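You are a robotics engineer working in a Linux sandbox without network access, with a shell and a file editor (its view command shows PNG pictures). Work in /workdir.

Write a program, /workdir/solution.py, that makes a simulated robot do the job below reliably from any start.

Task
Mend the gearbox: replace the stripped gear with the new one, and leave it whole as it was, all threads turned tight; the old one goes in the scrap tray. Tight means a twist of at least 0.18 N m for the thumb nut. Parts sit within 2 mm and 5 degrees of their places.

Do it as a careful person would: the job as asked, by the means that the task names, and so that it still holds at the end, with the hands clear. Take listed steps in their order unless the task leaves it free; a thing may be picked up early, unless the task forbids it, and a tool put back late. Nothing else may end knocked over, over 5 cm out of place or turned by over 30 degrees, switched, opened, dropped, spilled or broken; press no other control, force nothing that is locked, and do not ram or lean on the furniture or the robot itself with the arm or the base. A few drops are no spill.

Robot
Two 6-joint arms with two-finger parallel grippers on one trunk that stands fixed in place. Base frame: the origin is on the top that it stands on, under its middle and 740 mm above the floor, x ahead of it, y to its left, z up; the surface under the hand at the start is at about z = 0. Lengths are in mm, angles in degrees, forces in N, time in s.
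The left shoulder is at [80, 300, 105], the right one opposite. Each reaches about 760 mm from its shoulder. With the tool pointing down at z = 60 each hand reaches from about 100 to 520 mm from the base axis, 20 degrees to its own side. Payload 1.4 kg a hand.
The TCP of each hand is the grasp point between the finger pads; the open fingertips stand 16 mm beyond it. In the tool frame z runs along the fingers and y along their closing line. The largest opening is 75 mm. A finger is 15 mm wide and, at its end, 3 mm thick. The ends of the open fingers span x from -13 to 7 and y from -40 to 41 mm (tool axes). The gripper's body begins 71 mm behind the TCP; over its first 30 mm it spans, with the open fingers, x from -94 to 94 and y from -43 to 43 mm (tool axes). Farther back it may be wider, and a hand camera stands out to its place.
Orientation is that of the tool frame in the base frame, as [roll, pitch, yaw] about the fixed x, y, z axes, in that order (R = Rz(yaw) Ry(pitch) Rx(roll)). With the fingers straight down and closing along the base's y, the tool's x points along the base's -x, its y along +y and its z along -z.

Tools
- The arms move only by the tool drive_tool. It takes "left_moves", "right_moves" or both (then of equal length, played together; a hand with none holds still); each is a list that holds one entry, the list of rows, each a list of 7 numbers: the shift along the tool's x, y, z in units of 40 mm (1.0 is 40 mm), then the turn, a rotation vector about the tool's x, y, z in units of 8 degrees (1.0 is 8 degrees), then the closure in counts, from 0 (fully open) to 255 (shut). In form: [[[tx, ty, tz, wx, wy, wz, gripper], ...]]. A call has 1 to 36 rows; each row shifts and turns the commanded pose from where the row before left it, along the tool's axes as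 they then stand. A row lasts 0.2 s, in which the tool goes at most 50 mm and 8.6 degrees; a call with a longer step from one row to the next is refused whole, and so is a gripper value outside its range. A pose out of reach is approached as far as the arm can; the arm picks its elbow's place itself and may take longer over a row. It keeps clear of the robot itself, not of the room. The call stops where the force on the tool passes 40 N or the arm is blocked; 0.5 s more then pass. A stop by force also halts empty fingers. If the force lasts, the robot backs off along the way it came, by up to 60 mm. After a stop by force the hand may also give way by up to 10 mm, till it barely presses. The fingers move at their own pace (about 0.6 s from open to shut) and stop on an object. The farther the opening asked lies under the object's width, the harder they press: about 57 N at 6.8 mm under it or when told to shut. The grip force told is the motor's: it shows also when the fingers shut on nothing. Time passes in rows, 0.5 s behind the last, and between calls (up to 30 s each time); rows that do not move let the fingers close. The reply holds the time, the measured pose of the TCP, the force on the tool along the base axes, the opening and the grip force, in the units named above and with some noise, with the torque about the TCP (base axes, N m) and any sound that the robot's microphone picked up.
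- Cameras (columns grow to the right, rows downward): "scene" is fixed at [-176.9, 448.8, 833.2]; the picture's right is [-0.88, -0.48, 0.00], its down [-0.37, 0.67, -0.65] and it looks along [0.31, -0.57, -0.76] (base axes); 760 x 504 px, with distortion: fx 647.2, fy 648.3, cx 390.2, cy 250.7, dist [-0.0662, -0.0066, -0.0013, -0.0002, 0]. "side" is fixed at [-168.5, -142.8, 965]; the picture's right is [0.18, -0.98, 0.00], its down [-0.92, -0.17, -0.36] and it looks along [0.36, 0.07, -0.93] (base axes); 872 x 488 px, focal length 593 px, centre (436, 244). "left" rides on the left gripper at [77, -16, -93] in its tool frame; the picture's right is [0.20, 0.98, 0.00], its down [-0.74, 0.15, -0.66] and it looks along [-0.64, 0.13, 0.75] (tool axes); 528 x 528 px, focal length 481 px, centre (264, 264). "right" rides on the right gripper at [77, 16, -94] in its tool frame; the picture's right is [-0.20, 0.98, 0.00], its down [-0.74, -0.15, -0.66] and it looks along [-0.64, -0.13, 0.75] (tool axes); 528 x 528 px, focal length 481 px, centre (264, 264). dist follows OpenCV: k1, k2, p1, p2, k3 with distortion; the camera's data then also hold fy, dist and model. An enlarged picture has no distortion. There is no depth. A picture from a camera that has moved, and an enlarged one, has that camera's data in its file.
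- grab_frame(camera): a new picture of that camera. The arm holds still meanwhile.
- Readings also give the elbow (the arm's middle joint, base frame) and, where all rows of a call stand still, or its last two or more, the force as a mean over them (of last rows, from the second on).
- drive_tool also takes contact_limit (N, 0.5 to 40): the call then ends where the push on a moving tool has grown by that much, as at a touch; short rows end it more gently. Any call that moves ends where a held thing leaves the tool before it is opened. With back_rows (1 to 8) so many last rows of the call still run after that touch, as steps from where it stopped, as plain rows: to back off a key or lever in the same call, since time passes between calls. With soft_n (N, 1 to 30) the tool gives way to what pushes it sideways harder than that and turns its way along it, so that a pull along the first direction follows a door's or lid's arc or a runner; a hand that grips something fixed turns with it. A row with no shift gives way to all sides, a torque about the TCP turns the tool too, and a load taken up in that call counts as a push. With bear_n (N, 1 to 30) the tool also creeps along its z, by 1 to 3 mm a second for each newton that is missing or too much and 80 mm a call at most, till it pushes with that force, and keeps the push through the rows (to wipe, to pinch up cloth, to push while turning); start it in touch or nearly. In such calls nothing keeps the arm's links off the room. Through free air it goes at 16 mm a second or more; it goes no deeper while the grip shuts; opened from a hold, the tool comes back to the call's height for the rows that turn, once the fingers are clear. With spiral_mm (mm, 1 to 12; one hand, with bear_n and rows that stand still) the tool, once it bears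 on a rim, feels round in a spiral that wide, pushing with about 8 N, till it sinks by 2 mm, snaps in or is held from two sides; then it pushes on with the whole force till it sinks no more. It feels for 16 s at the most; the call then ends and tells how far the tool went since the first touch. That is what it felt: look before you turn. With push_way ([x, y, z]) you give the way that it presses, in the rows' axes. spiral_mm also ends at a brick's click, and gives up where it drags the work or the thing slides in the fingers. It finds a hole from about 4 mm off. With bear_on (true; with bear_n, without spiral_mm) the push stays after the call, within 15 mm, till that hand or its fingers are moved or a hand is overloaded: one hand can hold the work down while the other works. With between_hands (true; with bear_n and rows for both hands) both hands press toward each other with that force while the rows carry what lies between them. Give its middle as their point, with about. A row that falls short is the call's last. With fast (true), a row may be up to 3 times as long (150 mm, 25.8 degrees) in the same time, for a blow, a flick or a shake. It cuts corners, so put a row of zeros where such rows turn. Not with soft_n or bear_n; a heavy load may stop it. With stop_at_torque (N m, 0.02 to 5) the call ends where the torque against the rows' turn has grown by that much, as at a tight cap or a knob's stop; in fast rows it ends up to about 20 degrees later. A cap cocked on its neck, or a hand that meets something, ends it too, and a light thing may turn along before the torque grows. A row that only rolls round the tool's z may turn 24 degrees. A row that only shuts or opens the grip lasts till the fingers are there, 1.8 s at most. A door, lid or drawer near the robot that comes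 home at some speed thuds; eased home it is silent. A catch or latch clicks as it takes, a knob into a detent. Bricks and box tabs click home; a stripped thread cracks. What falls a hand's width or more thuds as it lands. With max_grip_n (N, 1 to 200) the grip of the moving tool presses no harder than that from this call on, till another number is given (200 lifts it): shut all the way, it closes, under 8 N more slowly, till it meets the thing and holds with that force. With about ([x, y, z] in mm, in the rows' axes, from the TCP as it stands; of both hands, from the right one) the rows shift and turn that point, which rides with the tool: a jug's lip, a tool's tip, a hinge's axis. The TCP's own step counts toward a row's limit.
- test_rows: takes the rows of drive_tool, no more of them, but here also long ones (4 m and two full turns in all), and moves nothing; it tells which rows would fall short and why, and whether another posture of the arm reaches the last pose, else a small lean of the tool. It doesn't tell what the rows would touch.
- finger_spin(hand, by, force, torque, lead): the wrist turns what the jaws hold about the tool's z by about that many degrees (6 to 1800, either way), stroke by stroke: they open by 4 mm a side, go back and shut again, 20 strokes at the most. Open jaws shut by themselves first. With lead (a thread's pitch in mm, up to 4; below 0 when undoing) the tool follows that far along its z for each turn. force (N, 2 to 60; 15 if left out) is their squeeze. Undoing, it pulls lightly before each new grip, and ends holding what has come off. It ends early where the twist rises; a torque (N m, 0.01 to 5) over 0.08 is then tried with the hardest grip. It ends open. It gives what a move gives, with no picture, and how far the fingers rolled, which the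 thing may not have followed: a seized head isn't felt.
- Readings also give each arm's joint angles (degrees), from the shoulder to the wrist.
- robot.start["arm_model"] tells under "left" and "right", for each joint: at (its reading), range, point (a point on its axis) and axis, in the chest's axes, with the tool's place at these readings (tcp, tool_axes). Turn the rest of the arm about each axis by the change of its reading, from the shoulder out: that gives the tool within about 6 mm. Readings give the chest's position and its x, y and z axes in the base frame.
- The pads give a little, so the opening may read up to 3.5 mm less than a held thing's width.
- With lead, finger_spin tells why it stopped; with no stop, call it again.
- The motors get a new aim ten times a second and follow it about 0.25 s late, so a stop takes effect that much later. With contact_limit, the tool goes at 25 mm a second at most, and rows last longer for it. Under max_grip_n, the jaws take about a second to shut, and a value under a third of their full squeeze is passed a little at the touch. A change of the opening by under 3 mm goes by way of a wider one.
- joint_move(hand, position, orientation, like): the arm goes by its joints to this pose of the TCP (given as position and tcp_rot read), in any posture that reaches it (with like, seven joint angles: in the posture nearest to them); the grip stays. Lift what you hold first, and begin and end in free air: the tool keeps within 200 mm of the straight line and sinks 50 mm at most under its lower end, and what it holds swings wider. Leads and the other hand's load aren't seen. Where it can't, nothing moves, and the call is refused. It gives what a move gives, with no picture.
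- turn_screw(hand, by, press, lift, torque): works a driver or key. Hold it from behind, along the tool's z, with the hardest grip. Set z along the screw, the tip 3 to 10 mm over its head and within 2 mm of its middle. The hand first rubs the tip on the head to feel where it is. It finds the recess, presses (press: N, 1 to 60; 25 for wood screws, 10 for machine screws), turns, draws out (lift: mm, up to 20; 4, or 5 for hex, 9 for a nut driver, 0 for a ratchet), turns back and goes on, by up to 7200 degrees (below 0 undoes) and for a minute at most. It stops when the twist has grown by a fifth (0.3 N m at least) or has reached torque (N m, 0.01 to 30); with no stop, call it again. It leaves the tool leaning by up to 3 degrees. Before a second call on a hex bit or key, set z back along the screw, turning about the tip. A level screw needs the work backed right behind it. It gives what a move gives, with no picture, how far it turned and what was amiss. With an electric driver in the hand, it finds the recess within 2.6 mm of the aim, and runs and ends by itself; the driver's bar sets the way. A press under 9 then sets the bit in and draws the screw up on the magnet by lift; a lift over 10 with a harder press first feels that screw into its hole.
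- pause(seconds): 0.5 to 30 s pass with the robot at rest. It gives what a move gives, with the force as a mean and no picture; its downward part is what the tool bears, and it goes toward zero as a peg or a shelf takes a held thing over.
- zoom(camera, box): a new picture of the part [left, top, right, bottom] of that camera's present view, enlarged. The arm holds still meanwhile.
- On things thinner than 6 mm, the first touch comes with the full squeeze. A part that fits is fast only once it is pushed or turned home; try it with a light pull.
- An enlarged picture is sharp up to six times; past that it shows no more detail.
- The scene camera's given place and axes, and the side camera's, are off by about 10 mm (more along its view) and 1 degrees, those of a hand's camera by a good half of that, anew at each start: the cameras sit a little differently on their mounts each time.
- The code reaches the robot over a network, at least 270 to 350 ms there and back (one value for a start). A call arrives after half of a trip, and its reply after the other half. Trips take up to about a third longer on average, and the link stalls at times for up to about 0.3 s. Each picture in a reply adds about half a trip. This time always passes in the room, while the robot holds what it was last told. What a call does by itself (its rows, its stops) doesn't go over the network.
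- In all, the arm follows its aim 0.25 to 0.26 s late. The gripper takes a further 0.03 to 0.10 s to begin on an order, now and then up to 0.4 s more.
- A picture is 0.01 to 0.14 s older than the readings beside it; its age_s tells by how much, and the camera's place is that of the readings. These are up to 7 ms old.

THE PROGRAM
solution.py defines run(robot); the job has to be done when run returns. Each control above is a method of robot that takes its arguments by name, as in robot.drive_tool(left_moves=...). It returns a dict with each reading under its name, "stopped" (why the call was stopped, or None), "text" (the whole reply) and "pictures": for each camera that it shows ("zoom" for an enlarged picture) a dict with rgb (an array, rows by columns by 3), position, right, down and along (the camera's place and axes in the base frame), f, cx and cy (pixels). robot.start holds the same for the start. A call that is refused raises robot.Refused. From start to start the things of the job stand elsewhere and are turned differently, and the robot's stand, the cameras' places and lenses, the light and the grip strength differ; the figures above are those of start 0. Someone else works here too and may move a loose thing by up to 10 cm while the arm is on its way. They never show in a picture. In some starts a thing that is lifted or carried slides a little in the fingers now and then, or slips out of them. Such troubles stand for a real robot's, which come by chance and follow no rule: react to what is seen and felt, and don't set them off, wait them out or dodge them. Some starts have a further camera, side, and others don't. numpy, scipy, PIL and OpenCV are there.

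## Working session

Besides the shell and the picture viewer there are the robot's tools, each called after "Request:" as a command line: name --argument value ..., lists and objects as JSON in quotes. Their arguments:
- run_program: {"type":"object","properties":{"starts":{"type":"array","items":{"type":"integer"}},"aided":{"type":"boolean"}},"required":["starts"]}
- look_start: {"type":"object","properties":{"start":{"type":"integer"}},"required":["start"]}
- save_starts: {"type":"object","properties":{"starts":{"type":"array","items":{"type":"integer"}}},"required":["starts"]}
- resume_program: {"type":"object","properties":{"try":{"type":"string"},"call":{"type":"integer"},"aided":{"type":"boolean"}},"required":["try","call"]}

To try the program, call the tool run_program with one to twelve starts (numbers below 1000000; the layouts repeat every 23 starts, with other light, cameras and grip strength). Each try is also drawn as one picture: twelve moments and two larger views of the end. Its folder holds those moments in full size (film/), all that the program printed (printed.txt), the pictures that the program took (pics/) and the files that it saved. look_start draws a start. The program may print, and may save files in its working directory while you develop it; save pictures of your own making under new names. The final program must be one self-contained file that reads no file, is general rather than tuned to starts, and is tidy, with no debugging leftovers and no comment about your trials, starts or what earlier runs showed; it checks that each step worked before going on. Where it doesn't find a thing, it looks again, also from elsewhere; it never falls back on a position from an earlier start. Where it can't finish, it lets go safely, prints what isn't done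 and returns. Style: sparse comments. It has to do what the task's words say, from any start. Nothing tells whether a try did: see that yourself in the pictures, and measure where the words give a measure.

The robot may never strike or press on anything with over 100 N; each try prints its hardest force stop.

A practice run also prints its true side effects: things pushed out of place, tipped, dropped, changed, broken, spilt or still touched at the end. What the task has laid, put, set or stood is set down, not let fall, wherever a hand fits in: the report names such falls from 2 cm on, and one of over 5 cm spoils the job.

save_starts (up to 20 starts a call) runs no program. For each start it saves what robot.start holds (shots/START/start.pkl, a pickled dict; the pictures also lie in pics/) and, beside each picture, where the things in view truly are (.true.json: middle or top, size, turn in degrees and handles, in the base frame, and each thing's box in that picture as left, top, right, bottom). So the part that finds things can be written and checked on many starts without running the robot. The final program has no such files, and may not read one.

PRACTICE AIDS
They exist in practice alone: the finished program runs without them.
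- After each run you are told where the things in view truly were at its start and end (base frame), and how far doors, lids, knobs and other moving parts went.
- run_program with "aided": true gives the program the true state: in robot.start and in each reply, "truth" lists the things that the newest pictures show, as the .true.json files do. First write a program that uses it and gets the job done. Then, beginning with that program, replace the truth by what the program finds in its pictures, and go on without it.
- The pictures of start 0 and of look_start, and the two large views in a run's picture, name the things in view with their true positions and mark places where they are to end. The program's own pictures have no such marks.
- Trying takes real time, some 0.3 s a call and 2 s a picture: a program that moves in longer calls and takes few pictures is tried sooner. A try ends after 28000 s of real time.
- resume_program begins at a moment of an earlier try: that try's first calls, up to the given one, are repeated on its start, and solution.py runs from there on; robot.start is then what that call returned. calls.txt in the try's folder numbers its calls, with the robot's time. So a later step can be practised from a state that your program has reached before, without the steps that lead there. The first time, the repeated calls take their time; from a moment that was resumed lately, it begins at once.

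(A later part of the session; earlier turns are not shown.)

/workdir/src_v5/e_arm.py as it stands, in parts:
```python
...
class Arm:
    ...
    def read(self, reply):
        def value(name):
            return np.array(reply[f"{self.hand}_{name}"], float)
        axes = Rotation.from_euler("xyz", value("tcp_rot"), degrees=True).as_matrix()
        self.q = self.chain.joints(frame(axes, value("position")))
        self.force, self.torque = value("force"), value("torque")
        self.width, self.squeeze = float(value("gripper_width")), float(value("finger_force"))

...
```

```bash
cd /workdir && cat src/h_job.py
```

```text
# ---------------------------------------------------------------- handling loose parts

def hold(part, yaw, lean=0.0):
    """The tool's pose for gripping a part, in the part's frame."""
    height = part.shape.grip_height - 10 + np.interp(abs(lean), (0, 40, 90, 140), (0, 3.4, 3.4, -1.5))
    return flat(0, 0, yaw, height) @ turn(y=lean) @ shift(z=10) @ DOWN


def backed(tool, distance):
    return tool @ shift(-distance / 5, 0, -distance)


def excess_lean(tool):
    """How much more the tool leans than its body has room for over the mat."""
    return max(tilt_of(tool @ DOWN) - (42 if tool[2, 0] < 0 else 34), 0)


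def righted(tool):
    axis = np.cross(tool[:3, 2], (0, 0, -1))
    return turn(*axis / (norm(axis) + 1e-9) * excess_lean(tool)) @ tool


class Handling(Bench):
    def grips(self, part, wanted, insistence):
        """Ways to grip a loose part as it lies, with their costs."""
        edges = put(self.box.pose, self.outline(self.box).edges(np.array([200.0, 0, 200]))[:, :3])
        for off, lean, edge in product(range(-180, 180, 10), part.shape.leans, (0, 4)):
            grip = hold(part, (wanted or 0) + off, lean) @ shift(-edge)
            tool = part.stance() @ grip
            if not excess_lean(tool):
                snags = in_block(put(shift(5) @ inv(tool), edges), 15, part.shape.grip_width / 2 + 18, -60, 18).sum()
                unwanted = 0 if wanted is None else (off / 25) ** 2 if abs(off) < 45 else insistence
                yield abs(lean) ** 0.35 + 12 * tool[2, 1] ** 2 + edge / 2 + 2 * snags ** 0.5 + unwanted, grip

    def pick_up(self, arm, part, grips):
        """Grip a part in the best of some ways and lift it a little."""
        plans = [(cost, [part.stance() @ backed(grip, 35), part.stance() @ grip], grip) for cost, grip in grips]
        arm.open(part.shape.grip_width + 20)
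        grip, expected = self.go(arm, plans, [part]), part.pose
        for height in (15, 0):
            if not self.look(arm, part):
                self.room.shunned.append(arm.q)
                self.find(part)
                raise Moved(f"the {part.name} was not where it had been")
            if norm((part.pose - expected)[:2, 3]) > 12 or tilt_of(inv(expected) @ part.pose) > 15:
                raise Moved(f"the {part.name} was not where it had been")
            arm.settle(part.stance() @ backed(grip, height), 1.5 if height else 1.0, 2 if height else 3)
        arm.shut(part)
        arm.follow(arm.line(backed(arm.pose, 22)), pace=12.0)
        self.view(arm)

    def bring_over(self, arm, spots, but=()):
        """Carry the held part over the best of some spots (cost, pose). Gives the tool's pose that stands it there."""
        part, plans = arm.held, []
        a, b, _ = part.shape.blocks[0]
        for (cost, spot), yaw in product(spots, range(0, 360, 180 if a > b else 20)):
            low = arm.eased(spot @ turn(z=yaw) @ righted(inv(arm.grip)))
            stands = low @ arm.grip
            low = shift(*(spot - stands)[:3, 3]) @ shift(z=norm(stands[2, :2] * (a, b))) @ low
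            plans.append((cost + tilt_of(stands) * a / 150, [arm.eased(shift(z=45) @ low), low], low))
        return self.go(arm, plans, but)

    def set_down(self, arm, low):
        part = arm.held
        arm.follow(arm.line(shift(z=26) @ low), pace=15.0)
        for _ in range(4):
            before = arm.pose[2, 3]
            arm.feel(shift(z=-10) @ low)
            if not low[2, 3] + 3 < arm.pose[2, 3] < before - 1:
                break
        if arm.pose[2, 3] > low[2, 3] + 18:
            self.room.barred.append((flat(*low[:2, 3]), (20, 20, 1)))
            raise Trouble(f"the {part.name} met something on its way down")
        part.pose = arm.pose @ arm.grip
        arm.open(part.shape.grip_width + 16)
        arm.rise(35)
        if not self.look(arm, part):
            raise Slipped(part, f"the {part.name} did not stay where it was put")

    def lay_aside(self, arm, taker=None):
        """Stand the held part on the mat, in the taker's reach. The roomiest spot is kept for the cover."""
        near, booked = self.box.pose[:3, 3], []
        if self.cover in self.mounted:
            booked = [(spot, (100, 58, 1)) for _, spot in self.room.free_spots(self.cover, [self.fitter], near)[:1]]
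        spots = self.room.free_spots(arm.held, {arm, taker or self.fitter}, near, booked)
        self.set_down(arm, self.bring_over(arm, spots))

    def arms_for(self, thing, favourite, reach=425):
        """The arms that may get to a thing, the likelier one first."""
        away = {arm: norm(thing.pose[:2, 3] - arm.chain.foot) for arm in self.arms}
        order = sorted(self.arms, key=lambda arm: 0 if arm is favourite and away[arm] < reach else away[arm])
        return order[:1] + [arm for arm in order[1:] if away[arm] < 560]

    def fetch(self, taker, part, wanted=None):
        """Get a loose part into the taker's hand, upright and at any wanted yaw. It may have to be moved first."""
        reach = 425
        for count in range(1, 9):
            if taker.held is part and tilt_of(DOWN @ taker.grip) < 7:
                if wanted is None or abs(wrap(yaw_of(inv(taker.grip) @ DOWN) - wanted)) < 48:
                    return
            for arm in self.arms:
                if arm.held:
                    self.lay_aside(arm, taker)
                    reach += 30
            if part.pose is None:
                self.find(part)
            with suppress(Moved):
                for arm in self.arms_for(part, taker, reach):
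                    with suppress(OutOfReach):
                        self.pick_up(arm, part, self.grips(part, wanted if arm is taker else None, 5 * count))
                        break
                else:
                    self.lost = part
                    raise OutOfReach(f"no hand gets to the {part.name}")
        raise Trouble(f"the {part.name} could not be fetched")


# ---------------------------------------------------------------- parts on the shaft

class Fitting(Handling):
    def on_shaft(self, z, yaw=0.0):
        return upright(self.box.pose) @ flat(0, 0, yaw, z)

    def go_to_box(self, arm, plans):
        """Prefer plans in which the camera looks across the box."""
        plans = [(cost + 0.3 * (poses[0][:3, 0] @ self.box.pose[:3, 0]) ** 2, poses, label)
                 for cost, poses, label in plans]
        return self.go(arm, plans, [self.box, *self.mounted])

    def holding_at(self, arm, z, yaw, x=0.0, y=0.0):
        """The tool's pose that puts the held part at a pose in the box's frame."""
        return self.box.pose @ flat(x, y, yaw, z) @ inv(arm.grip)

    def held_in_box(self, arm):
        return inv(self.box.pose) @ arm.pose @ arm.grip

    def lift_off(self, part):
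        arm = self.fitter
        arm.open(part.shape.grip_width + 14)
        grips = [hold(part, yaw) for yaw in range(0, 360, 10)]
        grip = self.go_to_box(arm, [(0, [self.on_shaft(z) @ g for z in (Box.stud + 8, part.seat)], g) for g in grips])
        for lift in (14, 0):
            view = self.look_at_box(arm)
            seat = self.seat_of(view, part) if self.mounted[part][2, 3] > part.seat else None
            if seat is not None:
                self.mount(part, seat)
            arm.settle(self.on_shaft(self.mounted[part][2, 3] + lift) @ grip, 0.8, 3)
        arm.shut(part)
        del self.mounted[part]
        part.taken_at = yaw_of(inv(arm.grip) @ DOWN)
        self.draw_up(arm)

    def draw_up(self, arm):
        for _ in range(5):
            free = arm.feel(self.holding_at(arm, Box.stud + 8, yaw_of(self.held_in_box(arm))), 9.0, 5.0)
            self.view(arm)
            if free and self.held_in_box(arm)[2, 3] > Box.stud + 3:
                return
        raise Trouble(f"the {arm.held.name} sticks on the shaft")

    def line_up(self, arm, z, yaw):
        """Bring the held part onto the shaft's axis, at a yaw in the box's frame."""
        for _ in range(3):
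            self.look_at_box(arm)
            off = twist(inv(self.holding_at(arm, z, yaw)) @ arm.pose)
            if norm(off[:2]) < 0.7 and abs(off[2]) < 2.0 and norm(off[3:]) < 0.8:
                return
            arm.settle(self.holding_at(arm, z, yaw), 0.5, 3)

    def wriggle(self, arm, z, yaw, size):
        """Circle and rock the held part a little, under a light push."""
        swing = size * (0.7 if arm.held is self.cover else 3.0)
        poses = [self.holding_at(arm, z, yaw + swing * np.sin(a / 2), *size * np.sin(a / 4) * np.r_[np.cos(a), np.sin(a)])
                 for a in np.linspace(0, 4 * np.pi, 17)]
        arm.drive([arm.joints(pose) for pose in poses], bear_n=3)

    def lower(self, arm, seat, yaw):
        """Work the held part down the shaft to a height."""
        last, size = np.inf, 1.5
        for _ in range(9):
            arm.feel(self.holding_at(arm, seat - 4, yaw), 4.5)
            self.look_at_box(arm)
            z = self.held_in_box(arm)[2, 3]
            if z < seat + 1.0:
                return
            size = 1.5 if z < last - 1.5 else min(size + 0.7, 3.6)
            self.wriggle(arm, z, yaw, size)
            last = z
        raise Trouble(f"the {arm.held.name} does not go down to its seat")

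    def slide_on(self, part, yaws):
        """Put the held part over the stud and down to its seat, at one of these yaws."""
        arm = self.fitter
        yaw = self.go_to_box(arm, [(0, [self.holding_at(arm, z, y) for z in (Box.stud + 14, part.seat)], y) for y in yaws])
        if part is self.new:
            yaw += self.meshing_yaw(self.look_at_box(arm))
        self.line_up(arm, Box.stud + 5, yaw)
        self.lower(arm, part.seat, yaw)
        arm.open(part.shape.grip_width + 14)
        self.mount(part, flat(0, 0, yaw, part.seat))
        arm.follow(arm.line(self.holding_at(arm, Box.stud + 4, yaw)), pace=15.0)

    def is_seated(self, part):
        """Look at a mounted part from where the hand is."""
        seat = self.seat_of(self.look_at_box(self.fitter), part)
        if seat is None:
            raise Slipped(part, f"the {part.name} is not on the shaft")
        self.mount(part, seat)
        askew = abs(wrap(yaw_of(seat), 180)) if part is self.cover else 0
        return seat[2, 3] < part.seat + 1.5 and tilt_of(seat) < 3 and askew < 3

    # ---- the thumb nut

    def reach_for_nut(self, grip):
        """Go over the stud with room to turn. Gives the yaws at the two ends of a stroke."""
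        plans = []
        for middle, half in product(range(0, 360, 10), (75, 55, 35)):
            stops = ((106, 0), (106, half), (84, half), (84, 0), (84, -half))
            poses = [self.on_shaft(z, middle + yaw) @ grip for z, yaw in stops]
            plans.append(((75 - half) / 20, poses, (middle - half, middle + half)))
        return self.go_to_box(self.fitter, plans)

    def nut_height(self, arm):
        seat = self.seat_of(self.look_at_box(arm), self.nut)
        if seat is None:
            raise Slipped(self.nut, "the thumb nut is not on the stud")
        self.mount(self.nut, shift(z=seat[2, 3]))
        return seat[2, 3]

    def straddle_nut(self, arm, undoing):
        """Look from both ends of the stroke, then put the open fingers around the nut."""
        grip = hold(self.nut, 0)
        arm.open(Nut.grip_width + 16)
        start, end = self.reach_for_nut(grip)[::1 if undoing else -1]
        self.look_at_box(arm)
        for yaw in (end, (start + end) / 2, start):
            arm.follow(arm.line(self.on_shaft(108, yaw) @ grip))
            self.look_at_box(arm)
        return self.grip_nut(arm, self.nut_height(arm), start), start, end

    def grip_nut(self, arm, z, yaw):
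        self.mount(self.nut, shift(z=z))
        arm.settle(self.on_shaft(z, yaw) @ hold(self.nut, 0), 1.0, 3)
        arm.shut(self.nut)
        return z

    def turn_nut(self, arm, angle, spin=20.0, **options):
        """Turn the held nut along its thread, whose pitch is 1 mm. Tells whether it went all the way."""
        yaws = np.linspace(0, angle, int(np.ceil(abs(angle) / spin)) + 1)[1:]
        axis = shift(*(arm.pose @ arm.grip)[:3, 3])
        aims = [arm.joints(axis @ flat(0, 0, yaw, yaw / 360) @ inv(axis) @ arm.pose) for yaw in yaws]
        arm.watched = None
        return arm.drive(aims, fast=spin > 8, **options)

    def regrip(self, arm, z, start, look):
        """Let go of the nut, turn the open fingers back and grip it again. Gives its height."""
        arm.open(Nut.grip_width + 16)
        back = wrap(start - yaw_of(arm.pose @ DOWN))
        yaws = np.linspace(start - back, start, int(abs(back) / 20) + 2)[1:]
        arm.drive([arm.joints(self.on_shaft(z, yaw) @ hold(self.nut, 0)) for yaw in yaws], fast=True)
        return self.grip_nut(arm, (z + self.nut_height(arm)) / 2 if look else z, start)

    def comes_off(self, arm):
        """Pull lightly on the held nut."""
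        before = arm.pose
        for limit in (5.0, 7.0):
            arm.feel(shift(*8 * self.box.pose[:3, 2]) @ before, limit, 1.5)
            if (arm.pose - before)[2, 3] > 3.5:
                return True
        return False

    def unscrew(self):
        arm = self.fitter
        z, start, end = self.straddle_nut(arm, True)
        for count in range(1, int(11 * 360 / (end - start))):
            self.turn_nut(arm, end - start)
            z += (end - start) / 360
            if z > Box.stud - 2.0 and self.comes_off(arm):
                del self.mounted[self.nut]
                self.draw_up(arm)
                return
            z = self.regrip(arm, z, start, count % 3 == 0)
        raise Trouble("the thumb nut does not come off")

    def start_nut(self):
        """Stand the held nut on the stud and turn it till the thread holds it."""
        arm = self.fitter
        end, start = self.reach_for_nut(inv(arm.grip))
        for attempt in range(4):
            yaw = start - yaw_of(self.box.pose)
            self.line_up(arm, Box.stud + 4, yaw)
            arm.feel(self.holding_at(arm, Box.stud - 6, yaw), 3.0, 1.5)
            if attempt:
                self.wriggle(arm, self.held_in_box(arm)[2, 3], yaw, 1 + 0.6 * attempt)
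            self.turn_nut(arm, max(end - start, -100), 7.0, bear_n=3)
            if not self.comes_off(arm):
                self.mount(self.nut, shift(z=Box.stud - 1))
                arm.open(Nut.grip_width + 16)
                arm.rise(20)
                return
        raise Trouble("the thumb nut does not take the thread")

    def twist_felt(self, arm):
        """Turn the held nut on a little and read the torque that stays against it."""
        self.turn_nut(arm, -6, 6.0, bear_n=8, bear_on=True)
        return np.mean([arm.torque[2], *(self.robot.pause(seconds=0.5)[f"{arm.hand}_torque"][2] for _ in range(2))])

    def draw_tight(self, arm, idle):
        """Nudge the nut on till it resists with more than the twist asked for: twice, or once by far."""
        last = 0.0
        for count in range(10):
            felt = self.twist_felt(arm) - idle
            margin = 0.03 if count < 6 else 0.0
            if min(felt, last) > TIGHT + margin or felt > 1.4 * TIGHT:
                return True
            if count and max(felt, last) < 0.05:
                break
            last = felt
        return False

    def tighten(self):
        """Run the nut down and draw it tight, bearing on it so that the box stays put."""
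        arm, idle = self.fitter, [0.03]
        z, start, end = self.straddle_nut(arm, False)
        for count in range(1, int(9 * 360 / (start - end)) + 8):
            free = self.turn_nut(arm, end - start, 7.5, bear_n=5, stop_at_torque=0.16)
            if free:
                idle.append(arm.torque[2])
                z = max(z - (start - end) / 360, self.nut.seat)
            z = self.regrip(arm, z, start, count % 3 == 0 or not free)
            if not free and z < self.nut.seat + 1.5:
                if self.draw_tight(arm, max(np.median(idle), 0)):
                    arm.open(Nut.grip_width + 16)
                    arm.rise(22)
                    return
                z = self.regrip(arm, z, start, False)
        raise Trouble("the thumb nut does not get tight")


# ---------------------------------------------------------------- the job

class Job(Fitting):
    def lies_clear(self, part):
        """On the mat, and away from the box."""
        a, b, _ = part.shape.blocks[0]
        rim = put(part.pose, rounded(a, b, 5, 0)[:, :3])
        return part.pose[2, 3] < 30 and to_block(rim, self.box.pose, *Box.blocks[0]).min() > 3

    def is_scrapped(self):
        return self.old in self.room.lying() and self.in_tray(self.old.pose)

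    def put_aside(self, part):
        if self.fitter.held is not part and not self.lies_clear(part):
            self.fetch(self.fitter, part)
        if self.fitter.held:
            self.lay_aside(self.fitter)

    def remove_nut(self):
        if self.nut in self.mounted:
            self.unscrew()
        self.put_aside(self.nut)

    def remove_cover(self):
        if self.cover in self.mounted:
            self.lift_off(self.cover)
        self.put_aside(self.cover)

    def put_in_tray(self, arm):
        for _ in range(3):
            self.fetch(arm, self.old)
            expected = self.tray.pose
            floor = flat(*expected[:2, 3], yaw_of(expected), Tray.floor)
            low = self.bring_over(arm, [(abs(x) / 50, floor @ shift(x)) for x in (0, -24, 24)], [self.tray])
            if not self.look(arm, self.tray):
                self.find(self.tray)
            elif norm((self.tray.pose - expected)[:2, 3]) < 7:
                self.set_down(arm, low)
                return

    def scrap_old_gear(self):
        if self.tray.pose is None:
            self.find(self.tray)
        if self.old in self.mounted:
            self.lift_off(self.old)
        for arm in self.arms_for(self.tray, self.fitter, 440):
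            if not self.is_scrapped():
                with suppress(OutOfReach):
                    self.put_in_tray(arm)
        if not self.is_scrapped():
            raise OutOfReach("the stripped gear did not get into the tray")

    def fit(self, part, yaws, wanted=None):
        if part in self.mounted:
            self.lift_off(part)
        self.fetch(self.fitter, part, wanted)
        self.slide_on(part, yaws)
        if not self.is_seated(part):
            raise Trouble(f"the {part.name} does not sit as it should")

    def fit_new_gear(self):
        self.fit(self.new, np.arange(0, 360, self.new.shape.period))

    def fit_cover(self):
        """Gripped as when it was taken off, it can go back the same way round."""
        self.fit(self.cover, [0], self.cover.taken_at)

    def fit_nut(self):
        if self.nut not in self.mounted:
            self.fetch(self.fitter, self.nut)
            self.start_nut()
        self.tighten()

    def check_box(self):
        self.gaze(self.fitter, put(self.box.pose, (0, 0, self.nut.seat)))
        if not (self.is_seated(self.nut) and self.is_seated(self.cover)):
            raise Trouble("the thumb nut is tight, but the box is not shut")

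    def check_tray(self):
        self.clear_hands()
        if not self.lies_still(self.old):
            self.find(self.tray)
            self.find(self.old)
        self.scrap_old_gear()

    def clear_hands(self):
        for arm in self.arms:
            self.room.park(arm)

    def back_off(self):
        """Get the hands, with what they carry, out of whatever they were at."""
        for arm in self.arms:
            if arm.held in self.mounted or (not arm.held and arm.squeeze > 3):
                arm.open(min(arm.width + 12, WIDEST))
            over_box = norm((arm.pose - self.box.pose)[:2, 3]) < 100 if self.box.pose is not None else False
            if over_box and arm.held and norm(self.held_in_box(arm)[:2, 3]) < 4:
                self.draw_up(arm)
            elif arm.pose[2, 3] < (125 if over_box else 55):
                arm.rise((130 if over_box else 60) - arm.pose[2, 3])

    def attempt(self, step):
        trouble = None
        for _ in range(8):
            try:
                if trouble:
                    self.back_off()
                for arm in self.arms:
                    if arm.held and isinstance(trouble, OutOfReach):
                        self.lay_aside(arm, arm)
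                if self.lost:
                    self.trace(self.lost, self.fitter)
                    self.lost = None
                return step()
            except (Trouble, self.robot.Refused) as error:
                if isinstance(error, Missing) and isinstance(trouble, Missing):
                    break
                trouble = error
                self.room.shunned += [arm.q for arm in self.arms if abs(arm.q - PARKED).max() > 20]
                if isinstance(error, Bumped):
                    self.room.berth = min(self.room.berth + 10, 45)
                if isinstance(error, Slipped):
                    self.lost = error.part
        raise Trouble(str(trouble))

    def let_go(self):
        with suppress(Trouble, self.robot.Refused):
            self.back_off()
        for arm in self.arms:
            with suppress(Trouble, self.robot.Refused):
                if arm.held:
                    self.lay_aside(arm)
            with suppress(Trouble, self.robot.Refused):
                if arm.held:
                    arm.feel(shift(z=-arm.pose[2, 3]) @ arm.pose)
                    arm.open(arm.width + 14)
                    arm.rise(40)
                self.room.park(arm)

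    def steps(self):
        return [(self.survey, "find the gearbox"),
                (self.remove_nut, "take off the thumb nut"),
                (self.remove_cover, "take off the cover"),
                (self.scrap_old_gear, "put the stripped gear in the scrap tray"),
                (self.fit_new_gear, "fit the new gear"),
                (self.fit_cover, "put the cover back"),
                (self.fit_nut, "screw the thumb nut tight"),
                (self.check_box, "make sure that the box is shut"),
                (self.check_tray, "make sure that the stripped gear is still in the tray"),
                (self.clear_hands, "take the hands away")]


def run(robot):
    job = Job(robot)
    steps = job.steps()
    for done, (step, _) in enumerate(steps):
        try:
            job.attempt(step)
        except Trouble as trouble:
            job.let_go()
            print(f"Stopped, as {trouble}. Not done: {'; '.join(what for _, what in steps[done:])}.")
            return
    print("The gearbox is mended and the stripped gear is in the scrap tray.")
```

```bash
cd /workdir && grep -n "\.force" dev/debug.py; rm -rf src_v6; cp -r src src_v6; sed -i 's/        self.force, self.torque = value("force"), value("torque")/        self.torque = value("torque")/' src/e_arm.py && cat src/[a-y]_*.py > solution.py && python3 -c "import solution; print('ok')" && head -30 solution.py && grep -n "#" solution.py | head -60; awk 'length>125' solution.py | wc -l
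```

```text
ok
"""Mend the gearbox: swap the stripped gear for the new one and close the box again.

Lengths are in mm, angles in degrees, poses are 4 x 4 matrices in the base frame.
Every part's frame has its origin in the middle of its underside, with z up.
"""
import re
from contextlib import suppress
from copy import copy
from functools import cache, cached_property
from heapq import heappop, heappush
from itertools import groupby, product

import cv2
import numpy as np
from numpy.linalg import inv, norm
from scipy.ndimage import distance_transform_edt, grey_opening, map_coordinates
from scipy.optimize import least_squares
from scipy.spatial.transform import Rotation

TIGHT = 0.18  # N m


class Trouble(Exception):
    """A step did not work."""


class OutOfReach(Trouble):
    """The arm finds no way to a place."""


20:TIGHT = 0.18  # N m
51:# ---------------------------------------------------------------- poses
123:# ---------------------------------------------------------------- shapes
124:# A shape gives samples of its edges (point and tangent) and tells which points are inside it.
171:    middle = 0.0    # height of the point that a fit turns about
172:    faint = 5.0     # the slope of brightness that counts as half an edge
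173:    detail = 1.0    # step of the coarse search
174:    period = 360.0  # turn after which it looks the same; 0 for a round thing
175:    rough = 1.0     # how inexact a fit is, compared with the box's
176:    blocks = ()     # half length, half width and height of the room that it takes
177:    hub = None      # its round part, unless it is round as a whole
178:    leans = range(-40, 49, 8)  # angles to its axis at which it can be gripped
287:    neighbours = ((12, -35.5), (20, 45.5))  # teeth and x of the gears that stay
304:# ---------------------------------------------------------------- pictures
581:# ---------------------------------------------------------------- the arm's geometry
625:# ---------------------------------------------------------------- one arm
640:        # Offsets of the joints and of the tool, then x, y and yaw of the thing being watched.
675:    # ---- seeing
717:    # ---- moving
809:# ---------------------------------------------------------------- the room, and ways through it
838:        # The cameras disagree by more than a small thing's size, so one camera's word counts for it.
892:        # The two arms' readings disagree, so what the other one saw gets a wider berth.
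989:# ---------------------------------------------------------------- finding things
1287:# ---------------------------------------------------------------- handling loose parts
1404:# ---------------------------------------------------------------- parts on the shaft
1498:    # ---- the thumb nut
1626:# ---------------------------------------------------------------- the job
0
```

Request:
run_program --starts '[531,532,533,534,535,536,537,538,539,540,541,542]'

```text
start 531: the program ran to its end; ended at 658 s after 424 calls; force stops 0; side effects: none; picture: runs/042_start531/film.png
truly, at the start (base frame, mm): wrist gearbox middle [269.0, -161.0, 46.0], turned -116.0 degrees; steel pinion middle [285.0, -130.0, 56.0], turned -101.0 degrees; output gear middle [249.0, -202.0, 56.0], turned -107.0 degrees; new gear middle [21.0, -167.0, 10.0], turned -23.0 degrees; clear cover middle [269.0, -161.0, 76.0], turned -116.0 degrees; thumb nut middle [269.0, -161.0, 93.0], turned -116.0 degrees; stripped gear middle [269.0, -161.0, 56.0], turned -116.0 degrees; scrap tray top [210.0, 180.0, 4.0], turned -90.0 degrees; lid middle [525.0, 240.0, 153.0], turned -80.0 degrees; penetrating oil can middle [525.0, 240.0, 81.0], turned -80.0 degrees; spacer sleeve middle [260.0, 290.0, 15.0], turned -80.0 degrees; leaflet middle [520.0, -112.0, 133.0], turned -83.0 degrees; scrap tray middle [210.0, 180.0, 15.0], turned -90.0 degrees; parts bin middle [525.0, -510.0, 63.0], turned -90.0 degrees
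truly, at the end (base frame, mm): wrist gearbox middle [269.0, -161.0, 46.0], turned -116.0 degrees; steel pinion middle [285.0, -130.0, 56.0], turned -101.0 degrees; output gear middle [249.0, -202.0, 56.0], turned -107.0 degrees; new gear middle [269.0, -162.0, 56.0], turned -117.0 degrees; clear cover middle [270.0, -162.0, 76.0], turned -116.0 degrees; thumb nut middle [269.0, -161.0, 93.0], turned -46.0 degrees; stripped gear middle [210.0, 182.0, 14.0], turned -31.0 degrees; scrap tray top [210.0, 180.0, 4.0], turned -90.0 degrees; spacer sleeve middle [260.0, 290.0, 15.0], turned -80.0 degrees; scrap tray middle [210.0, 180.0, 15.0], turned -90.0 degrees; parts bin middle [525.0, -510.0, 63.0], turned -90.0 degrees; lid middle [525.0, 240.0, 153.0], turned -80.0 degrees; penetrating oil can middle [525.0, 240.0, 81.0], turned -80.0 degrees; leaflet middle [520.0, -112.0, 133.0], turned -83.0 degrees
The gearbox is mended and the stripped gear is in the scrap tray.

start 532: the program ran to its end; ended at 706 s after 419 calls; force stops 0; side effects: none; picture: runs/042_start532/film.png
truly, at the start (base frame, mm): wrist gearbox middle [157.0, 97.0, 46.0], turned -60.0 degrees; steel pinion middle [139.0, 128.0, 56.0], turned -45.0 degrees; output gear middle [180.0, 58.0, 56.0], turned -51.0 degrees; new gear middle [82.0, -162.0, 10.0], turned 87.0 degrees; clear cover middle [157.0, 97.0, 76.0], turned -60.0 degrees; thumb nut middle [157.0, 97.0, 93.0], turned -60.0 degrees; stripped gear middle [157.0, 97.0, 56.0], turned -60.0 degrees; scrap tray top [210.0, 380.0, 4.0], turned -90.0 degrees; parts bin middle [525.0, -310.0, 63.0], turned -90.0 degrees; scrap tray middle [210.0, 380.0, 15.0], turned -90.0 degrees; spacer sleeve middle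 [260.0, 490.0, 15.0], turned -80.0 degrees; lid middle [525.0, 440.0, 153.0], turned -80.0 degrees; penetrating oil can middle [525.0, 440.0, 81.0], turned -80.0 degrees; leaflet middle [414.0, 38.0, 133.0], turned -89.0 degrees
truly, at the end (base frame, mm): wrist gearbox middle [157.0, 97.0, 46.0], turned -60.0 degrees; steel pinion middle [139.0, 128.0, 56.0], turned -45.0 degrees; output gear middle [180.0, 58.0, 56.0], turned -51.0 degrees; new gear middle [157.0, 98.0, 56.0], turned -60.0 degrees; clear cover middle [157.0, 97.0, 76.0], turned -60.0 degrees; thumb nut middle [157.0, 97.0, 93.0], turned -34.0 degrees; stripped gear middle [212.0, 381.0, 14.0], turned 128.0 degrees; scrap tray top [210.0, 380.0, 4.0], turned -90.0 degrees; scrap tray middle [210.0, 380.0, 15.0], turned -90.0 degrees; spacer sleeve middle [260.0, 490.0, 15.0], turned -80.0 degrees; lid middle [525.0, 440.0, 153.0], turned -80.0 degrees; penetrating oil can middle [525.0, 440.0, 81.0], turned -80.0 degrees; knurled nut middle [245.0, -758.0, 7.0], turned -90.0 degrees; parts bin middle [525.0, -310.0, 63.0], turned -90.0 degrees; knurled nut middle [245.0, -814.0, 7.0], turned -90.0 degrees; parts bin middle [525.0, -690.0, 63.0], turned -87.0 degrees
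The gearbox is mended and the stripped gear is in the scrap tray.

start 533: the program ran to its end; ended at 653 s after 421 calls; force stops 0; side effects: none; picture: runs/042_start533/film.png
truly, at the start (base frame, mm): wrist gearbox middle [265.0, -46.0, 46.0], turned -71.0 degrees; steel pinion middle [253.0, -12.0, 56.0], turned -56.0 degrees; output gear middle [279.0, -89.0, 56.0], turned -62.0 degrees; new gear middle [180.0, -217.0, 10.0], turned 105.0 degrees; clear cover middle [265.0, -46.0, 76.0], turned -71.0 degrees; thumb nut middle [265.0, -46.0, 93.0], turned -71.0 degrees; stripped gear middle [265.0, -46.0, 56.0], turned -71.0 degrees; scrap tray top [210.0, 180.0, 4.0], turned -90.0 degrees; lid middle [525.0, 240.0, 153.0], turned -80.0 degrees; leaflet middle [500.0, -134.0, 133.0], turned -94.0 degrees; penetrating oil can middle [525.0, 240.0, 81.0], turned -80.0 degrees; spacer sleeve middle [260.0, 290.0, 15.0], turned -80.0 degrees; scrap tray middle [210.0, 180.0, 15.0], turned -90.0 degrees; parts bin middle [525.0, -510.0, 63.0], turned -90.0 degrees
truly, at the end (base frame, mm): wrist gearbox middle [265.0, -45.0, 46.0], turned -71.0 degrees; steel pinion middle [253.0, -12.0, 56.0], turned -56.0 degrees; output gear middle [279.0, -89.0, 56.0], turned -62.0 degrees; new gear middle [265.0, -45.0, 56.0], turned 131.0 degrees; clear cover middle [265.0, -46.0, 76.0], turned -71.0 degrees; thumb nut middle [265.0, -45.0, 93.0], turned -27.0 degrees; stripped gear middle [201.0, 186.0, 14.0], turned 70.0 degrees; scrap tray top [210.0, 180.0, 4.0], turned -90.0 degrees; spacer sleeve middle [260.0, 290.0, 15.0], turned -80.0 degrees; scrap tray middle [210.0, 180.0, 15.0], turned -90.0 degrees; parts bin middle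 [525.0, -510.0, 63.0], turned -90.0 degrees; lid middle [525.0, 240.0, 153.0], turned -80.0 degrees; penetrating oil can middle [525.0, 240.0, 81.0], turned -80.0 degrees; leaflet middle [500.0, -134.0, 133.0], turned -94.0 degrees
The gearbox is mended and the stripped gear is in the scrap tray.

start 534: the program ran to its end; ended at 924 s after 598 calls; force stops 0; side effects: none; picture: runs/042_start534/film.png
truly, at the start (base frame, mm): wrist gearbox middle [297.0, -442.0, 46.0], turned -92.0 degrees; steel pinion middle [298.0, -407.0, 56.0], turned -77.0 degrees; output gear middle [295.0, -487.0, 56.0], turned -83.0 degrees; new gear middle [78.0, -109.0, 10.0], turned -63.0 degrees; clear cover middle [297.0, -442.0, 76.0], turned -92.0 degrees; thumb nut middle [297.0, -442.0, 93.0], turned -92.0 degrees; stripped gear middle [297.0, -442.0, 56.0], turned -92.0 degrees; scrap tray top [206.0, -81.0, 4.0], turned -92.0 degrees; leaflet middle [456.0, -255.0, 133.0], turned -91.0 degrees; lid middle [525.0, 140.0, 153.0], turned -80.0 degrees; spacer sleeve middle [260.0, 190.0, 15.0], turned -80.0 degrees; penetrating oil can middle [525.0, 140.0, 81.0], turned -80.0 degrees; scrap tray middle [206.0, -81.0, 15.0], turned -92.0 degrees; parts bin middle [525.0, -610.0, 63.0], turned -90.0 degrees
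truly, at the end (base frame, mm): wrist gearbox middle [296.0, -442.0, 46.0], turned -92.0 degrees; steel pinion middle [298.0, -406.0, 56.0], turned -76.0 degrees; output gear middle [294.0, -487.0, 56.0], turned -82.0 degrees; new gear middle [296.0, -442.0, 56.0], turned 133.0 degrees; clear cover middle [296.0, -442.0, 76.0], turned -92.0 degrees; thumb nut middle [296.0, -442.0, 93.0], turned -17.0 degrees; stripped gear middle [207.0, -77.0, 14.0], turned 68.0 degrees; scrap tray top [206.0, -81.0, 4.0], turned -92.0 degrees; spacer sleeve middle [260.0, 190.0, 15.0], turned -80.0 degrees; leaflet middle [456.0, -255.0, 133.0], turned -91.0 degrees; scrap tray middle [206.0, -81.0, 15.0], turned -92.0 degrees; parts bin middle [525.0, -610.0, 63.0], turned -90.0 degrees; parts bin middle [525.0, 630.0, 63.0], turned -93.0 degrees; lid middle [525.0, 140.0, 153.0], turned -80.0 degrees; penetrating oil can middle [525.0, 140.0, 81.0], turned -80.0 degrees
The gearbox is mended and the stripped gear is in the scrap tray.

start 535: the program ran to its end; ended at 675 s after 414 calls; force stops 0; side effects: none; picture: runs/042_start535/film.png
truly, at the start (base frame, mm): wrist gearbox middle [193.0, -111.0, 46.0], turned -90.0 degrees; steel pinion middle [193.0, -75.0, 56.0], turned -75.0 degrees; output gear middle [193.0, -156.0, 56.0], turned -81.0 degrees; new gear middle [32.0, -151.0, 10.0], turned -60.0 degrees; clear cover middle [193.0, -111.0, 76.0], turned -90.0 degrees; thumb nut middle [193.0, -111.0, 93.0], turned -90.0 degrees; stripped gear middle [193.0, -111.0, 56.0], turned -90.0 degrees; scrap tray top [210.0, 180.0, 4.0], turned -90.0 degrees; lid middle [525.0, 240.0, 153.0], turned -80.0 degrees; penetrating oil can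 middle [525.0, 240.0, 81.0], turned -80.0 degrees; spacer sleeve middle [260.0, 290.0, 15.0], turned -80.0 degrees; parts bin middle [525.0, -510.0, 63.0], turned -90.0 degrees; scrap tray middle [210.0, 180.0, 15.0], turned -90.0 degrees; leaflet middle [406.0, -81.0, 133.0], turned -96.0 degrees
truly, at the end (base frame, mm): wrist gearbox middle [193.0, -111.0, 46.0], turned -90.0 degrees; steel pinion middle [193.0, -75.0, 56.0], turned -75.0 degrees; output gear middle [193.0, -156.0, 56.0], turned -81.0 degrees; new gear middle [193.0, -111.0, 56.0], turned 24.0 degrees; clear cover middle [193.0, -111.0, 76.0], turned -90.0 degrees; thumb nut middle [193.0, -111.0, 93.0], turned -39.0 degrees; stripped gear middle [210.0, 182.0, 14.0], turned 10.0 degrees; scrap tray top [210.0, 180.0, 4.0], turned -90.0 degrees; spacer sleeve middle [260.0, 290.0, 15.0], turned -80.0 degrees; scrap tray middle [210.0, 180.0, 15.0], turned -90.0 degrees; parts bin middle [525.0, -510.0, 63.0], turned -90.0 degrees; lid middle [525.0, 240.0, 153.0], turned -80.0 degrees; penetrating oil can middle [525.0, 240.0, 81.0], turned -80.0 degrees; leaflet middle [406.0, -81.0, 133.0], turned -96.0 degrees
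The gearbox is mended and the stripped gear is in the scrap tray.

start 536: the program ran to its end; ended at 701 s after 439 calls; force stops 0; side effects: none; picture: runs/042_start536/film.png
truly, at the start (base frame, mm): wrist gearbox middle [206.0, -102.0, 46.0], turned -20.0 degrees; steel pinion middle [173.0, -89.0, 56.0], turned -5.0 degrees; output gear middle [249.0, -117.0, 56.0], turned -11.0 degrees; new gear middle [229.0, -250.0, 10.0], turned 95.0 degrees; clear cover middle [206.0, -102.0, 76.0], turned -20.0 degrees; thumb nut middle [206.0, -102.0, 93.0], turned -20.0 degrees; stripped gear middle [206.0, -102.0, 56.0], turned -20.0 degrees; scrap tray top [210.0, 130.0, 4.0], turned -90.0 degrees; lid middle [525.0, 190.0, 153.0], turned -80.0 degrees; penetrating oil can middle [525.0, 190.0, 81.0], turned -80.0 degrees; spacer sleeve middle [260.0, 240.0, 15.0], turned -80.0 degrees; leaflet middle [476.0, -196.0, 133.0], turned -92.0 degrees; scrap tray middle [210.0, 130.0, 15.0], turned -90.0 degrees; parts bin middle [525.0, -560.0, 63.0], turned -90.0 degrees; parts bin middle [525.0, 680.0, 63.0], turned -93.0 degrees
truly, at the end (base frame, mm): wrist gearbox middle [206.0, -102.0, 46.0], turned -20.0 degrees; steel pinion middle [173.0, -90.0, 56.0], turned -6.0 degrees; output gear middle [249.0, -118.0, 56.0], turned -13.0 degrees; new gear middle [206.0, -102.0, 56.0], turned -108.0 degrees; clear cover middle [206.0, -102.0, 76.0], turned -20.0 degrees; thumb nut middle [206.0, -102.0, 93.0], turned 36.0 degrees; stripped gear middle [208.0, 131.0, 14.0], turned 11.0 degrees; scrap tray top [210.0, 130.0, 4.0], turned -90.0 degrees; spacer sleeve middle [260.0, 240.0, 15.0], turned -80.0 degrees; scrap tray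 middle [210.0, 130.0, 15.0], turned -90.0 degrees; leaflet middle [476.0, -196.0, 133.0], turned -92.0 degrees; parts bin middle [525.0, -560.0, 63.0], turned -90.0 degrees; lid middle [525.0, 190.0, 153.0], turned -80.0 degrees; penetrating oil can middle [525.0, 190.0, 81.0], turned -80.0 degrees; parts bin middle [525.0, 680.0, 63.0], turned -93.0 degrees
The gearbox is mended and the stripped gear is in the scrap tray.

start 537: the program ran to its end; ended at 698 s after 436 calls; force stops 0; side effects: none; picture: runs/042_start537/film.png
truly, at the start (base frame, mm): wrist gearbox middle [152.0, -78.0, 46.0], turned -26.0 degrees; steel pinion middle [120.0, -62.0, 56.0], turned -11.0 degrees; output gear middle [193.0, -97.0, 56.0], turned -17.0 degrees; new gear middle [201.0, -399.0, 10.0], turned 121.0 degrees; clear cover middle [152.0, -78.0, 76.0], turned -26.0 degrees; thumb nut middle [152.0, -78.0, 93.0], turned -26.0 degrees; stripped gear middle [152.0, -78.0, 56.0], turned -26.0 degrees; scrap tray top [210.0, 180.0, 4.0], turned -90.0 degrees; lid middle [525.0, 240.0, 153.0], turned -80.0 degrees; penetrating oil can middle [525.0, 240.0, 81.0], turned -80.0 degrees; spacer sleeve middle [260.0, 290.0, 15.0], turned -80.0 degrees; scrap tray middle [210.0, 180.0, 15.0], turned -90.0 degrees; leaflet middle [471.0, -85.0, 133.0], turned -85.0 degrees; parts bin middle [525.0, -510.0, 63.0], turned -90.0 degrees
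truly, at the end (base frame, mm): wrist gearbox middle [151.0, -78.0, 46.0], turned -26.0 degrees; steel pinion middle [119.0, -62.0, 56.0], turned -11.0 degrees; output gear middle [192.0, -97.0, 56.0], turned -17.0 degrees; new gear middle [152.0, -78.0, 56.0], turned 177.0 degrees; clear cover middle [152.0, -78.0, 76.0], turned -26.0 degrees; thumb nut middle [151.0, -78.0, 93.0], turned -69.0 degrees; stripped gear middle [209.0, 180.0, 14.0], turned -30.0 degrees; scrap tray top [210.0, 180.0, 4.0], turned -90.0 degrees; spacer sleeve middle [260.0, 290.0, 15.0], turned -80.0 degrees; scrap tray middle [210.0, 180.0, 15.0], turned -90.0 degrees; parts bin middle [525.0, -510.0, 63.0], turned -90.0 degrees; lid middle [525.0, 240.0, 153.0], turned -80.0 degrees; penetrating oil can middle [525.0, 240.0, 81.0], turned -80.0 degrees; leaflet middle [471.0, -85.0, 133.0], turned -85.0 degrees
The gearbox is mended and the stripped gear is in the scrap tray.

start 538: the program ran to its end; ended at 789 s after 495 calls; force stops 4, the hardest at 55 N; side effects: none; picture: runs/042_start538/film.png
truly, at the start (base frame, mm): wrist gearbox middle [171.0, -123.0, 46.0], turned -101.0 degrees; steel pinion middle [178.0, -89.0, 56.0], turned -86.0 degrees; output gear middle [162.0, -168.0, 56.0], turned -92.0 degrees; new gear middle [288.0, -278.0, 10.0], turned -74.0 degrees; clear cover middle [171.0, -123.0, 76.0], turned -101.0 degrees; thumb nut middle [171.0, -123.0, 93.0], turned -101.0 degrees; stripped gear middle [171.0, -123.0, 56.0], turned -101.0 degrees; scrap tray top [210.0, 130.0, 4.0], turned -90.0 degrees; lid middle [525.0, 190.0, 153.0], turned -80.0 degrees; penetrating oil can middle [525.0, 190.0, 81.0], turned -80.0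 degrees; leaflet middle [520.0, -168.0, 133.0], turned -89.0 degrees; spacer sleeve middle [260.0, 240.0, 15.0], turned -80.0 degrees; scrap tray middle [210.0, 130.0, 15.0], turned -90.0 degrees; parts bin middle [525.0, -560.0, 63.0], turned -90.0 degrees; parts bin middle [525.0, 680.0, 63.0], turned -93.0 degrees
truly, at the end (base frame, mm): wrist gearbox middle [171.0, -123.0, 46.0], turned -101.0 degrees; steel pinion middle [178.0, -88.0, 56.0], turned -87.0 degrees; output gear middle [162.0, -168.0, 56.0], turned -92.0 degrees; new gear middle [171.0, -123.0, 56.0], turned 169.0 degrees; clear cover middle [171.0, -123.0, 76.0], turned -101.0 degrees; thumb nut middle [171.0, -123.0, 93.0], turned -38.0 degrees; stripped gear middle [212.0, 134.0, 14.0], turned -90.0 degrees; scrap tray top [210.0, 130.0, 4.0], turned -90.0 degrees; spacer sleeve middle [260.0, 240.0, 15.0], turned -80.0 degrees; scrap tray middle [210.0, 130.0, 15.0], turned -90.0 degrees; parts bin middle [525.0, -560.0, 63.0], turned -90.0 degrees; lid middle [525.0, 190.0, 153.0], turned -80.0 degrees; penetrating oil can middle [525.0, 190.0, 81.0], turned -80.0 degrees; leaflet middle [520.0, -168.0, 133.0], turned -89.0 degrees; parts bin middle [525.0, 680.0, 63.0], turned -93.0 degrees
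The gearbox is mended and the stripped gear is in the scrap tray.

start 539: the program ran to its end; ended at 754 s after 476 calls; force stops 0; side effects: none; picture: runs/042_start539/film.png
truly, at the start (base frame, mm): wrist gearbox middle [153.0, -51.0, 46.0], turned -82.0 degrees; steel pinion middle [148.0, -16.0, 56.0], turned -67.0 degrees; output gear middle [160.0, -96.0, 56.0], turned -73.0 degrees; new gear middle [299.0, -227.0, 10.0], turned -145.0 degrees; clear cover middle [153.0, -51.0, 76.0], turned -82.0 degrees; thumb nut middle [153.0, -51.0, 93.0], turned -82.0 degrees; stripped gear middle [153.0, -51.0, 56.0], turned -82.0 degrees; scrap tray top [210.0, 180.0, 4.0], turned -90.0 degrees; lid middle [525.0, 240.0, 153.0], turned -80.0 degrees; penetrating oil can middle [525.0, 240.0, 81.0], turned -80.0 degrees; spacer sleeve middle [260.0, 290.0, 15.0], turned -80.0 degrees; leaflet middle [469.0, -149.0, 133.0], turned -91.0 degrees; scrap tray middle [210.0, 180.0, 15.0], turned -90.0 degrees; parts bin middle [525.0, -510.0, 63.0], turned -90.0 degrees
truly, at the end (base frame, mm): wrist gearbox middle [153.0, -51.0, 46.0], turned -82.0 degrees; steel pinion middle [149.0, -16.0, 56.0], turned -67.0 degrees; output gear middle [160.0, -96.0, 56.0], turned -73.0 degrees; new gear middle [154.0, -51.0, 56.0], turned 98.0 degrees; clear cover middle [154.0, -51.0, 76.0], turned -82.0 degrees; thumb nut middle [153.0, -51.0, 93.0], turned -151.0 degrees; stripped gear middle [209.0, 180.0, 14.0], turned -149.0 degrees; scrap tray top [210.0, 180.0, 4.0], turned -90.0 degrees; spacer sleeve middle [260.0, 290.0, 15.0], turned -80.0 degrees; scrap tray middle [210.0, 180.0, 15.0], turned -90.0 degrees; parts bin middle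 [525.0, -510.0, 63.0], turned -90.0 degrees; lid middle [525.0, 240.0, 153.0], turned -80.0 degrees; penetrating oil can middle [525.0, 240.0, 81.0], turned -80.0 degrees; leaflet middle [469.0, -149.0, 133.0], turned -91.0 degrees
The gearbox is mended and the stripped gear is in the scrap tray.

start 540: the program ran to its end; ended at 632 s after 391 calls; force stops 0; side effects: none; picture: runs/042_start540/film.png
truly, at the start (base frame, mm): wrist gearbox middle [153.0, 149.0, 46.0], turned -108.0 degrees; steel pinion middle [164.0, 183.0, 56.0], turned -93.0 degrees; output gear middle [139.0, 106.0, 56.0], turned -99.0 degrees; new gear middle [107.0, -70.0, 10.0], turned -10.0 degrees; clear cover middle [153.0, 149.0, 76.0], turned -108.0 degrees; thumb nut middle [153.0, 149.0, 93.0], turned -108.0 degrees; stripped gear middle [153.0, 149.0, 56.0], turned -108.0 degrees; scrap tray top [210.0, 380.0, 4.0], turned -90.0 degrees; parts bin middle [525.0, -310.0, 63.0], turned -90.0 degrees; scrap tray middle [210.0, 380.0, 15.0], turned -90.0 degrees; spacer sleeve middle [260.0, 490.0, 15.0], turned -80.0 degrees; lid middle [525.0, 440.0, 153.0], turned -80.0 degrees; leaflet middle [455.0, 81.0, 133.0], turned -98.0 degrees; penetrating oil can middle [525.0, 440.0, 81.0], turned -80.0 degrees
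truly, at the end (base frame, mm): wrist gearbox middle [154.0, 149.0, 46.0], turned -108.0 degrees; steel pinion middle [164.0, 183.0, 56.0], turned -93.0 degrees; output gear middle [139.0, 106.0, 56.0], turned -99.0 degrees; new gear middle [153.0, 149.0, 56.0], turned 49.0 degrees; clear cover middle [153.0, 149.0, 76.0], turned -108.0 degrees; thumb nut middle [154.0, 149.0, 93.0], turned -38.0 degrees; stripped gear middle [210.0, 381.0, 14.0], turned -92.0 degrees; scrap tray top [210.0, 380.0, 4.0], turned -90.0 degrees; scrap tray middle [210.0, 380.0, 15.0], turned -90.0 degrees; spacer sleeve middle [260.0, 490.0, 15.0], turned -80.0 degrees; lid middle [525.0, 440.0, 153.0], turned -80.0 degrees; penetrating oil can middle [525.0, 440.0, 81.0], turned -80.0 degrees; parts bin middle [525.0, -310.0, 63.0], turned -90.0 degrees; knurled nut middle [245.0, -758.0, 7.0], turned -90.0 degrees; knurled nut middle [245.0, -814.0, 7.0], turned -90.0 degrees; leaflet middle [455.0, 81.0, 133.0], turned -98.0 degrees
The gearbox is mended and the stripped gear is in the scrap tray.

start 541: the program ran to its end; ended at 777 s after 460 calls; force stops 0; side effects: none; picture: runs/042_start541/film.png
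truly, at the start (base frame, mm): wrist gearbox middle [142.0, -23.0, 46.0], turned -122.0 degrees; steel pinion middle [160.0, 7.0, 56.0], turned -107.0 degrees; output gear middle [118.0, -61.0, 56.0], turned -113.0 degrees; new gear middle [3.0, -175.0, 10.0], turned 126.0 degrees; clear cover middle [142.0, -23.0, 76.0], turned -122.0 degrees; thumb nut middle [142.0, -23.0, 93.0], turned -122.0 degrees; stripped gear middle [142.0, -23.0, 56.0], turned -122.0 degrees; scrap tray top [210.0, 180.0, 4.0], turned -90.0 degrees; leaflet middle [495.0, -205.0, 133.0], turned -93.0 degrees; lid middle [525.0, 240.0, 153.0], turned -80.0 degrees; penetrating oil can middle [525.0, 240.0, 81.0], turned -80.0 degrees; spacer sleeve middle [260.0, 290.0, 15.0], turned -80.0 degrees; scrap tray middle [210.0, 180.0, 15.0], turned -90.0 degrees; parts bin middle [525.0, -510.0, 63.0], turned -90.0 degrees
truly, at the end (base frame, mm): wrist gearbox middle [142.0, -23.0, 46.0], turned -122.0 degrees; steel pinion middle [161.0, 7.0, 56.0], turned -107.0 degrees; output gear middle [118.0, -61.0, 56.0], turned -112.0 degrees; new gear middle [142.0, -23.0, 56.0], turned -55.0 degrees; clear cover middle [142.0, -23.0, 76.0], turned -122.0 degrees; thumb nut middle [142.0, -23.0, 93.0], turned 154.0 degrees; stripped gear middle [208.0, 181.0, 14.0], turned 10.0 degrees; scrap tray top [210.0, 180.0, 4.0], turned -90.0 degrees; spacer sleeve middle [260.0, 290.0, 15.0], turned -80.0 degrees; scrap tray middle [210.0, 180.0, 15.0], turned -90.0 degrees; parts bin middle [525.0, -510.0, 63.0], turned -90.0 degrees; lid middle [525.0, 240.0, 153.0], turned -80.0 degrees; leaflet middle [495.0, -205.0, 133.0], turned -93.0 degrees; penetrating oil can middle [525.0, 240.0, 81.0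], turned -80.0 degrees
The gearbox is mended and the stripped gear is in the scrap tray.

start 542: the program ran to its end; ended at 693 s after 414 calls; force stops 0; side effects: none; picture: runs/042_start542/film.png
truly, at the start (base frame, mm): wrist gearbox middle [209.0, -120.0, 46.0], turned -70.0 degrees; steel pinion middle [197.0, -87.0, 56.0], turned -55.0 degrees; output gear middle [224.0, -163.0, 56.0], turned -61.0 degrees; new gear middle [98.0, -18.0, 10.0], turned -32.0 degrees; clear cover middle [209.0, -120.0, 76.0], turned -70.0 degrees; thumb nut middle [209.0, -120.0, 93.0], turned -70.0 degrees; stripped gear middle [209.0, -120.0, 56.0], turned -70.0 degrees; scrap tray top [210.0, 180.0, 4.0], turned -90.0 degrees; lid middle [525.0, 240.0, 153.0], turned -80.0 degrees; penetrating oil can middle [525.0, 240.0, 81.0], turned -80.0 degrees; leaflet middle [445.0, -194.0, 133.0], turned -81.0 degrees; spacer sleeve middle [260.0, 290.0, 15.0], turned -80.0 degrees; scrap tray middle [210.0, 180.0, 15.0], turned -90.0 degrees; parts bin middle [525.0, -510.0, 63.0], turned -90.0 degrees
truly, at the end (base frame, mm): wrist gearbox middle [209.0, -120.0, 46.0], turned -70.0 degrees; steel pinion middle [197.0, -87.0, 56.0], turned -55.0 degrees; output gear middle [224.0, -163.0, 56.0], turned -61.0 degrees; new gear middle [208.0, -120.0, 56.0], turned -4.0 degrees; clear cover middle [208.0, -120.0, 76.0], turned -70.0 degrees; thumb nut middle [209.0, -120.0, 93.0], turned -15.0 degrees; stripped gear middle [209.0, 181.0, 14.0], turned 150.0 degrees; scrap tray top [210.0, 180.0, 4.0], turned -90.0 degrees; spacer sleeve middle [260.0, 290.0, 15.0], turned -80.0 degrees; scrap tray middle [210.0, 180.0, 15.0], turned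 -90.0 degrees; leaflet middle [445.0, -194.0, 133.0], turned -81.0 degrees; parts bin middle [525.0, -510.0, 63.0], turned -90.0 degrees; lid middle [525.0, 240.0, 153.0], turned -80.0 degrees; penetrating oil can middle [525.0, 240.0, 81.0], turned -80.0 degrees
The gearbox is mended and the stripped gear is in the scrap tray.
```

```bash
cd /workdir; ls runs/042_start538 runs/042_start538/film; head -5 runs/042_start538/calls.txt | cut -c1-300; grep -n -i "stop\|force" runs/042_start538/calls.txt | cut -c1-260 | head -60
```

```text
runs/042_start538:
calls.txt
film
film.png
pics
printed.txt
solution.py

runs/042_start538/film:
00_0s.png
01_31s.png
02_68s.png
03_105s.png
04_148s.png
05_207s.png
06_275s.png
07_381s.png
08_528s.png
09_622s.png
10_731s.png
11_789s.png
1 3.1 s drive_tool
2 3.5 s grab_frame
3 6.8 s drive_tool
4 7.2 s grab_frame
5 7.9 s grab_frame
```

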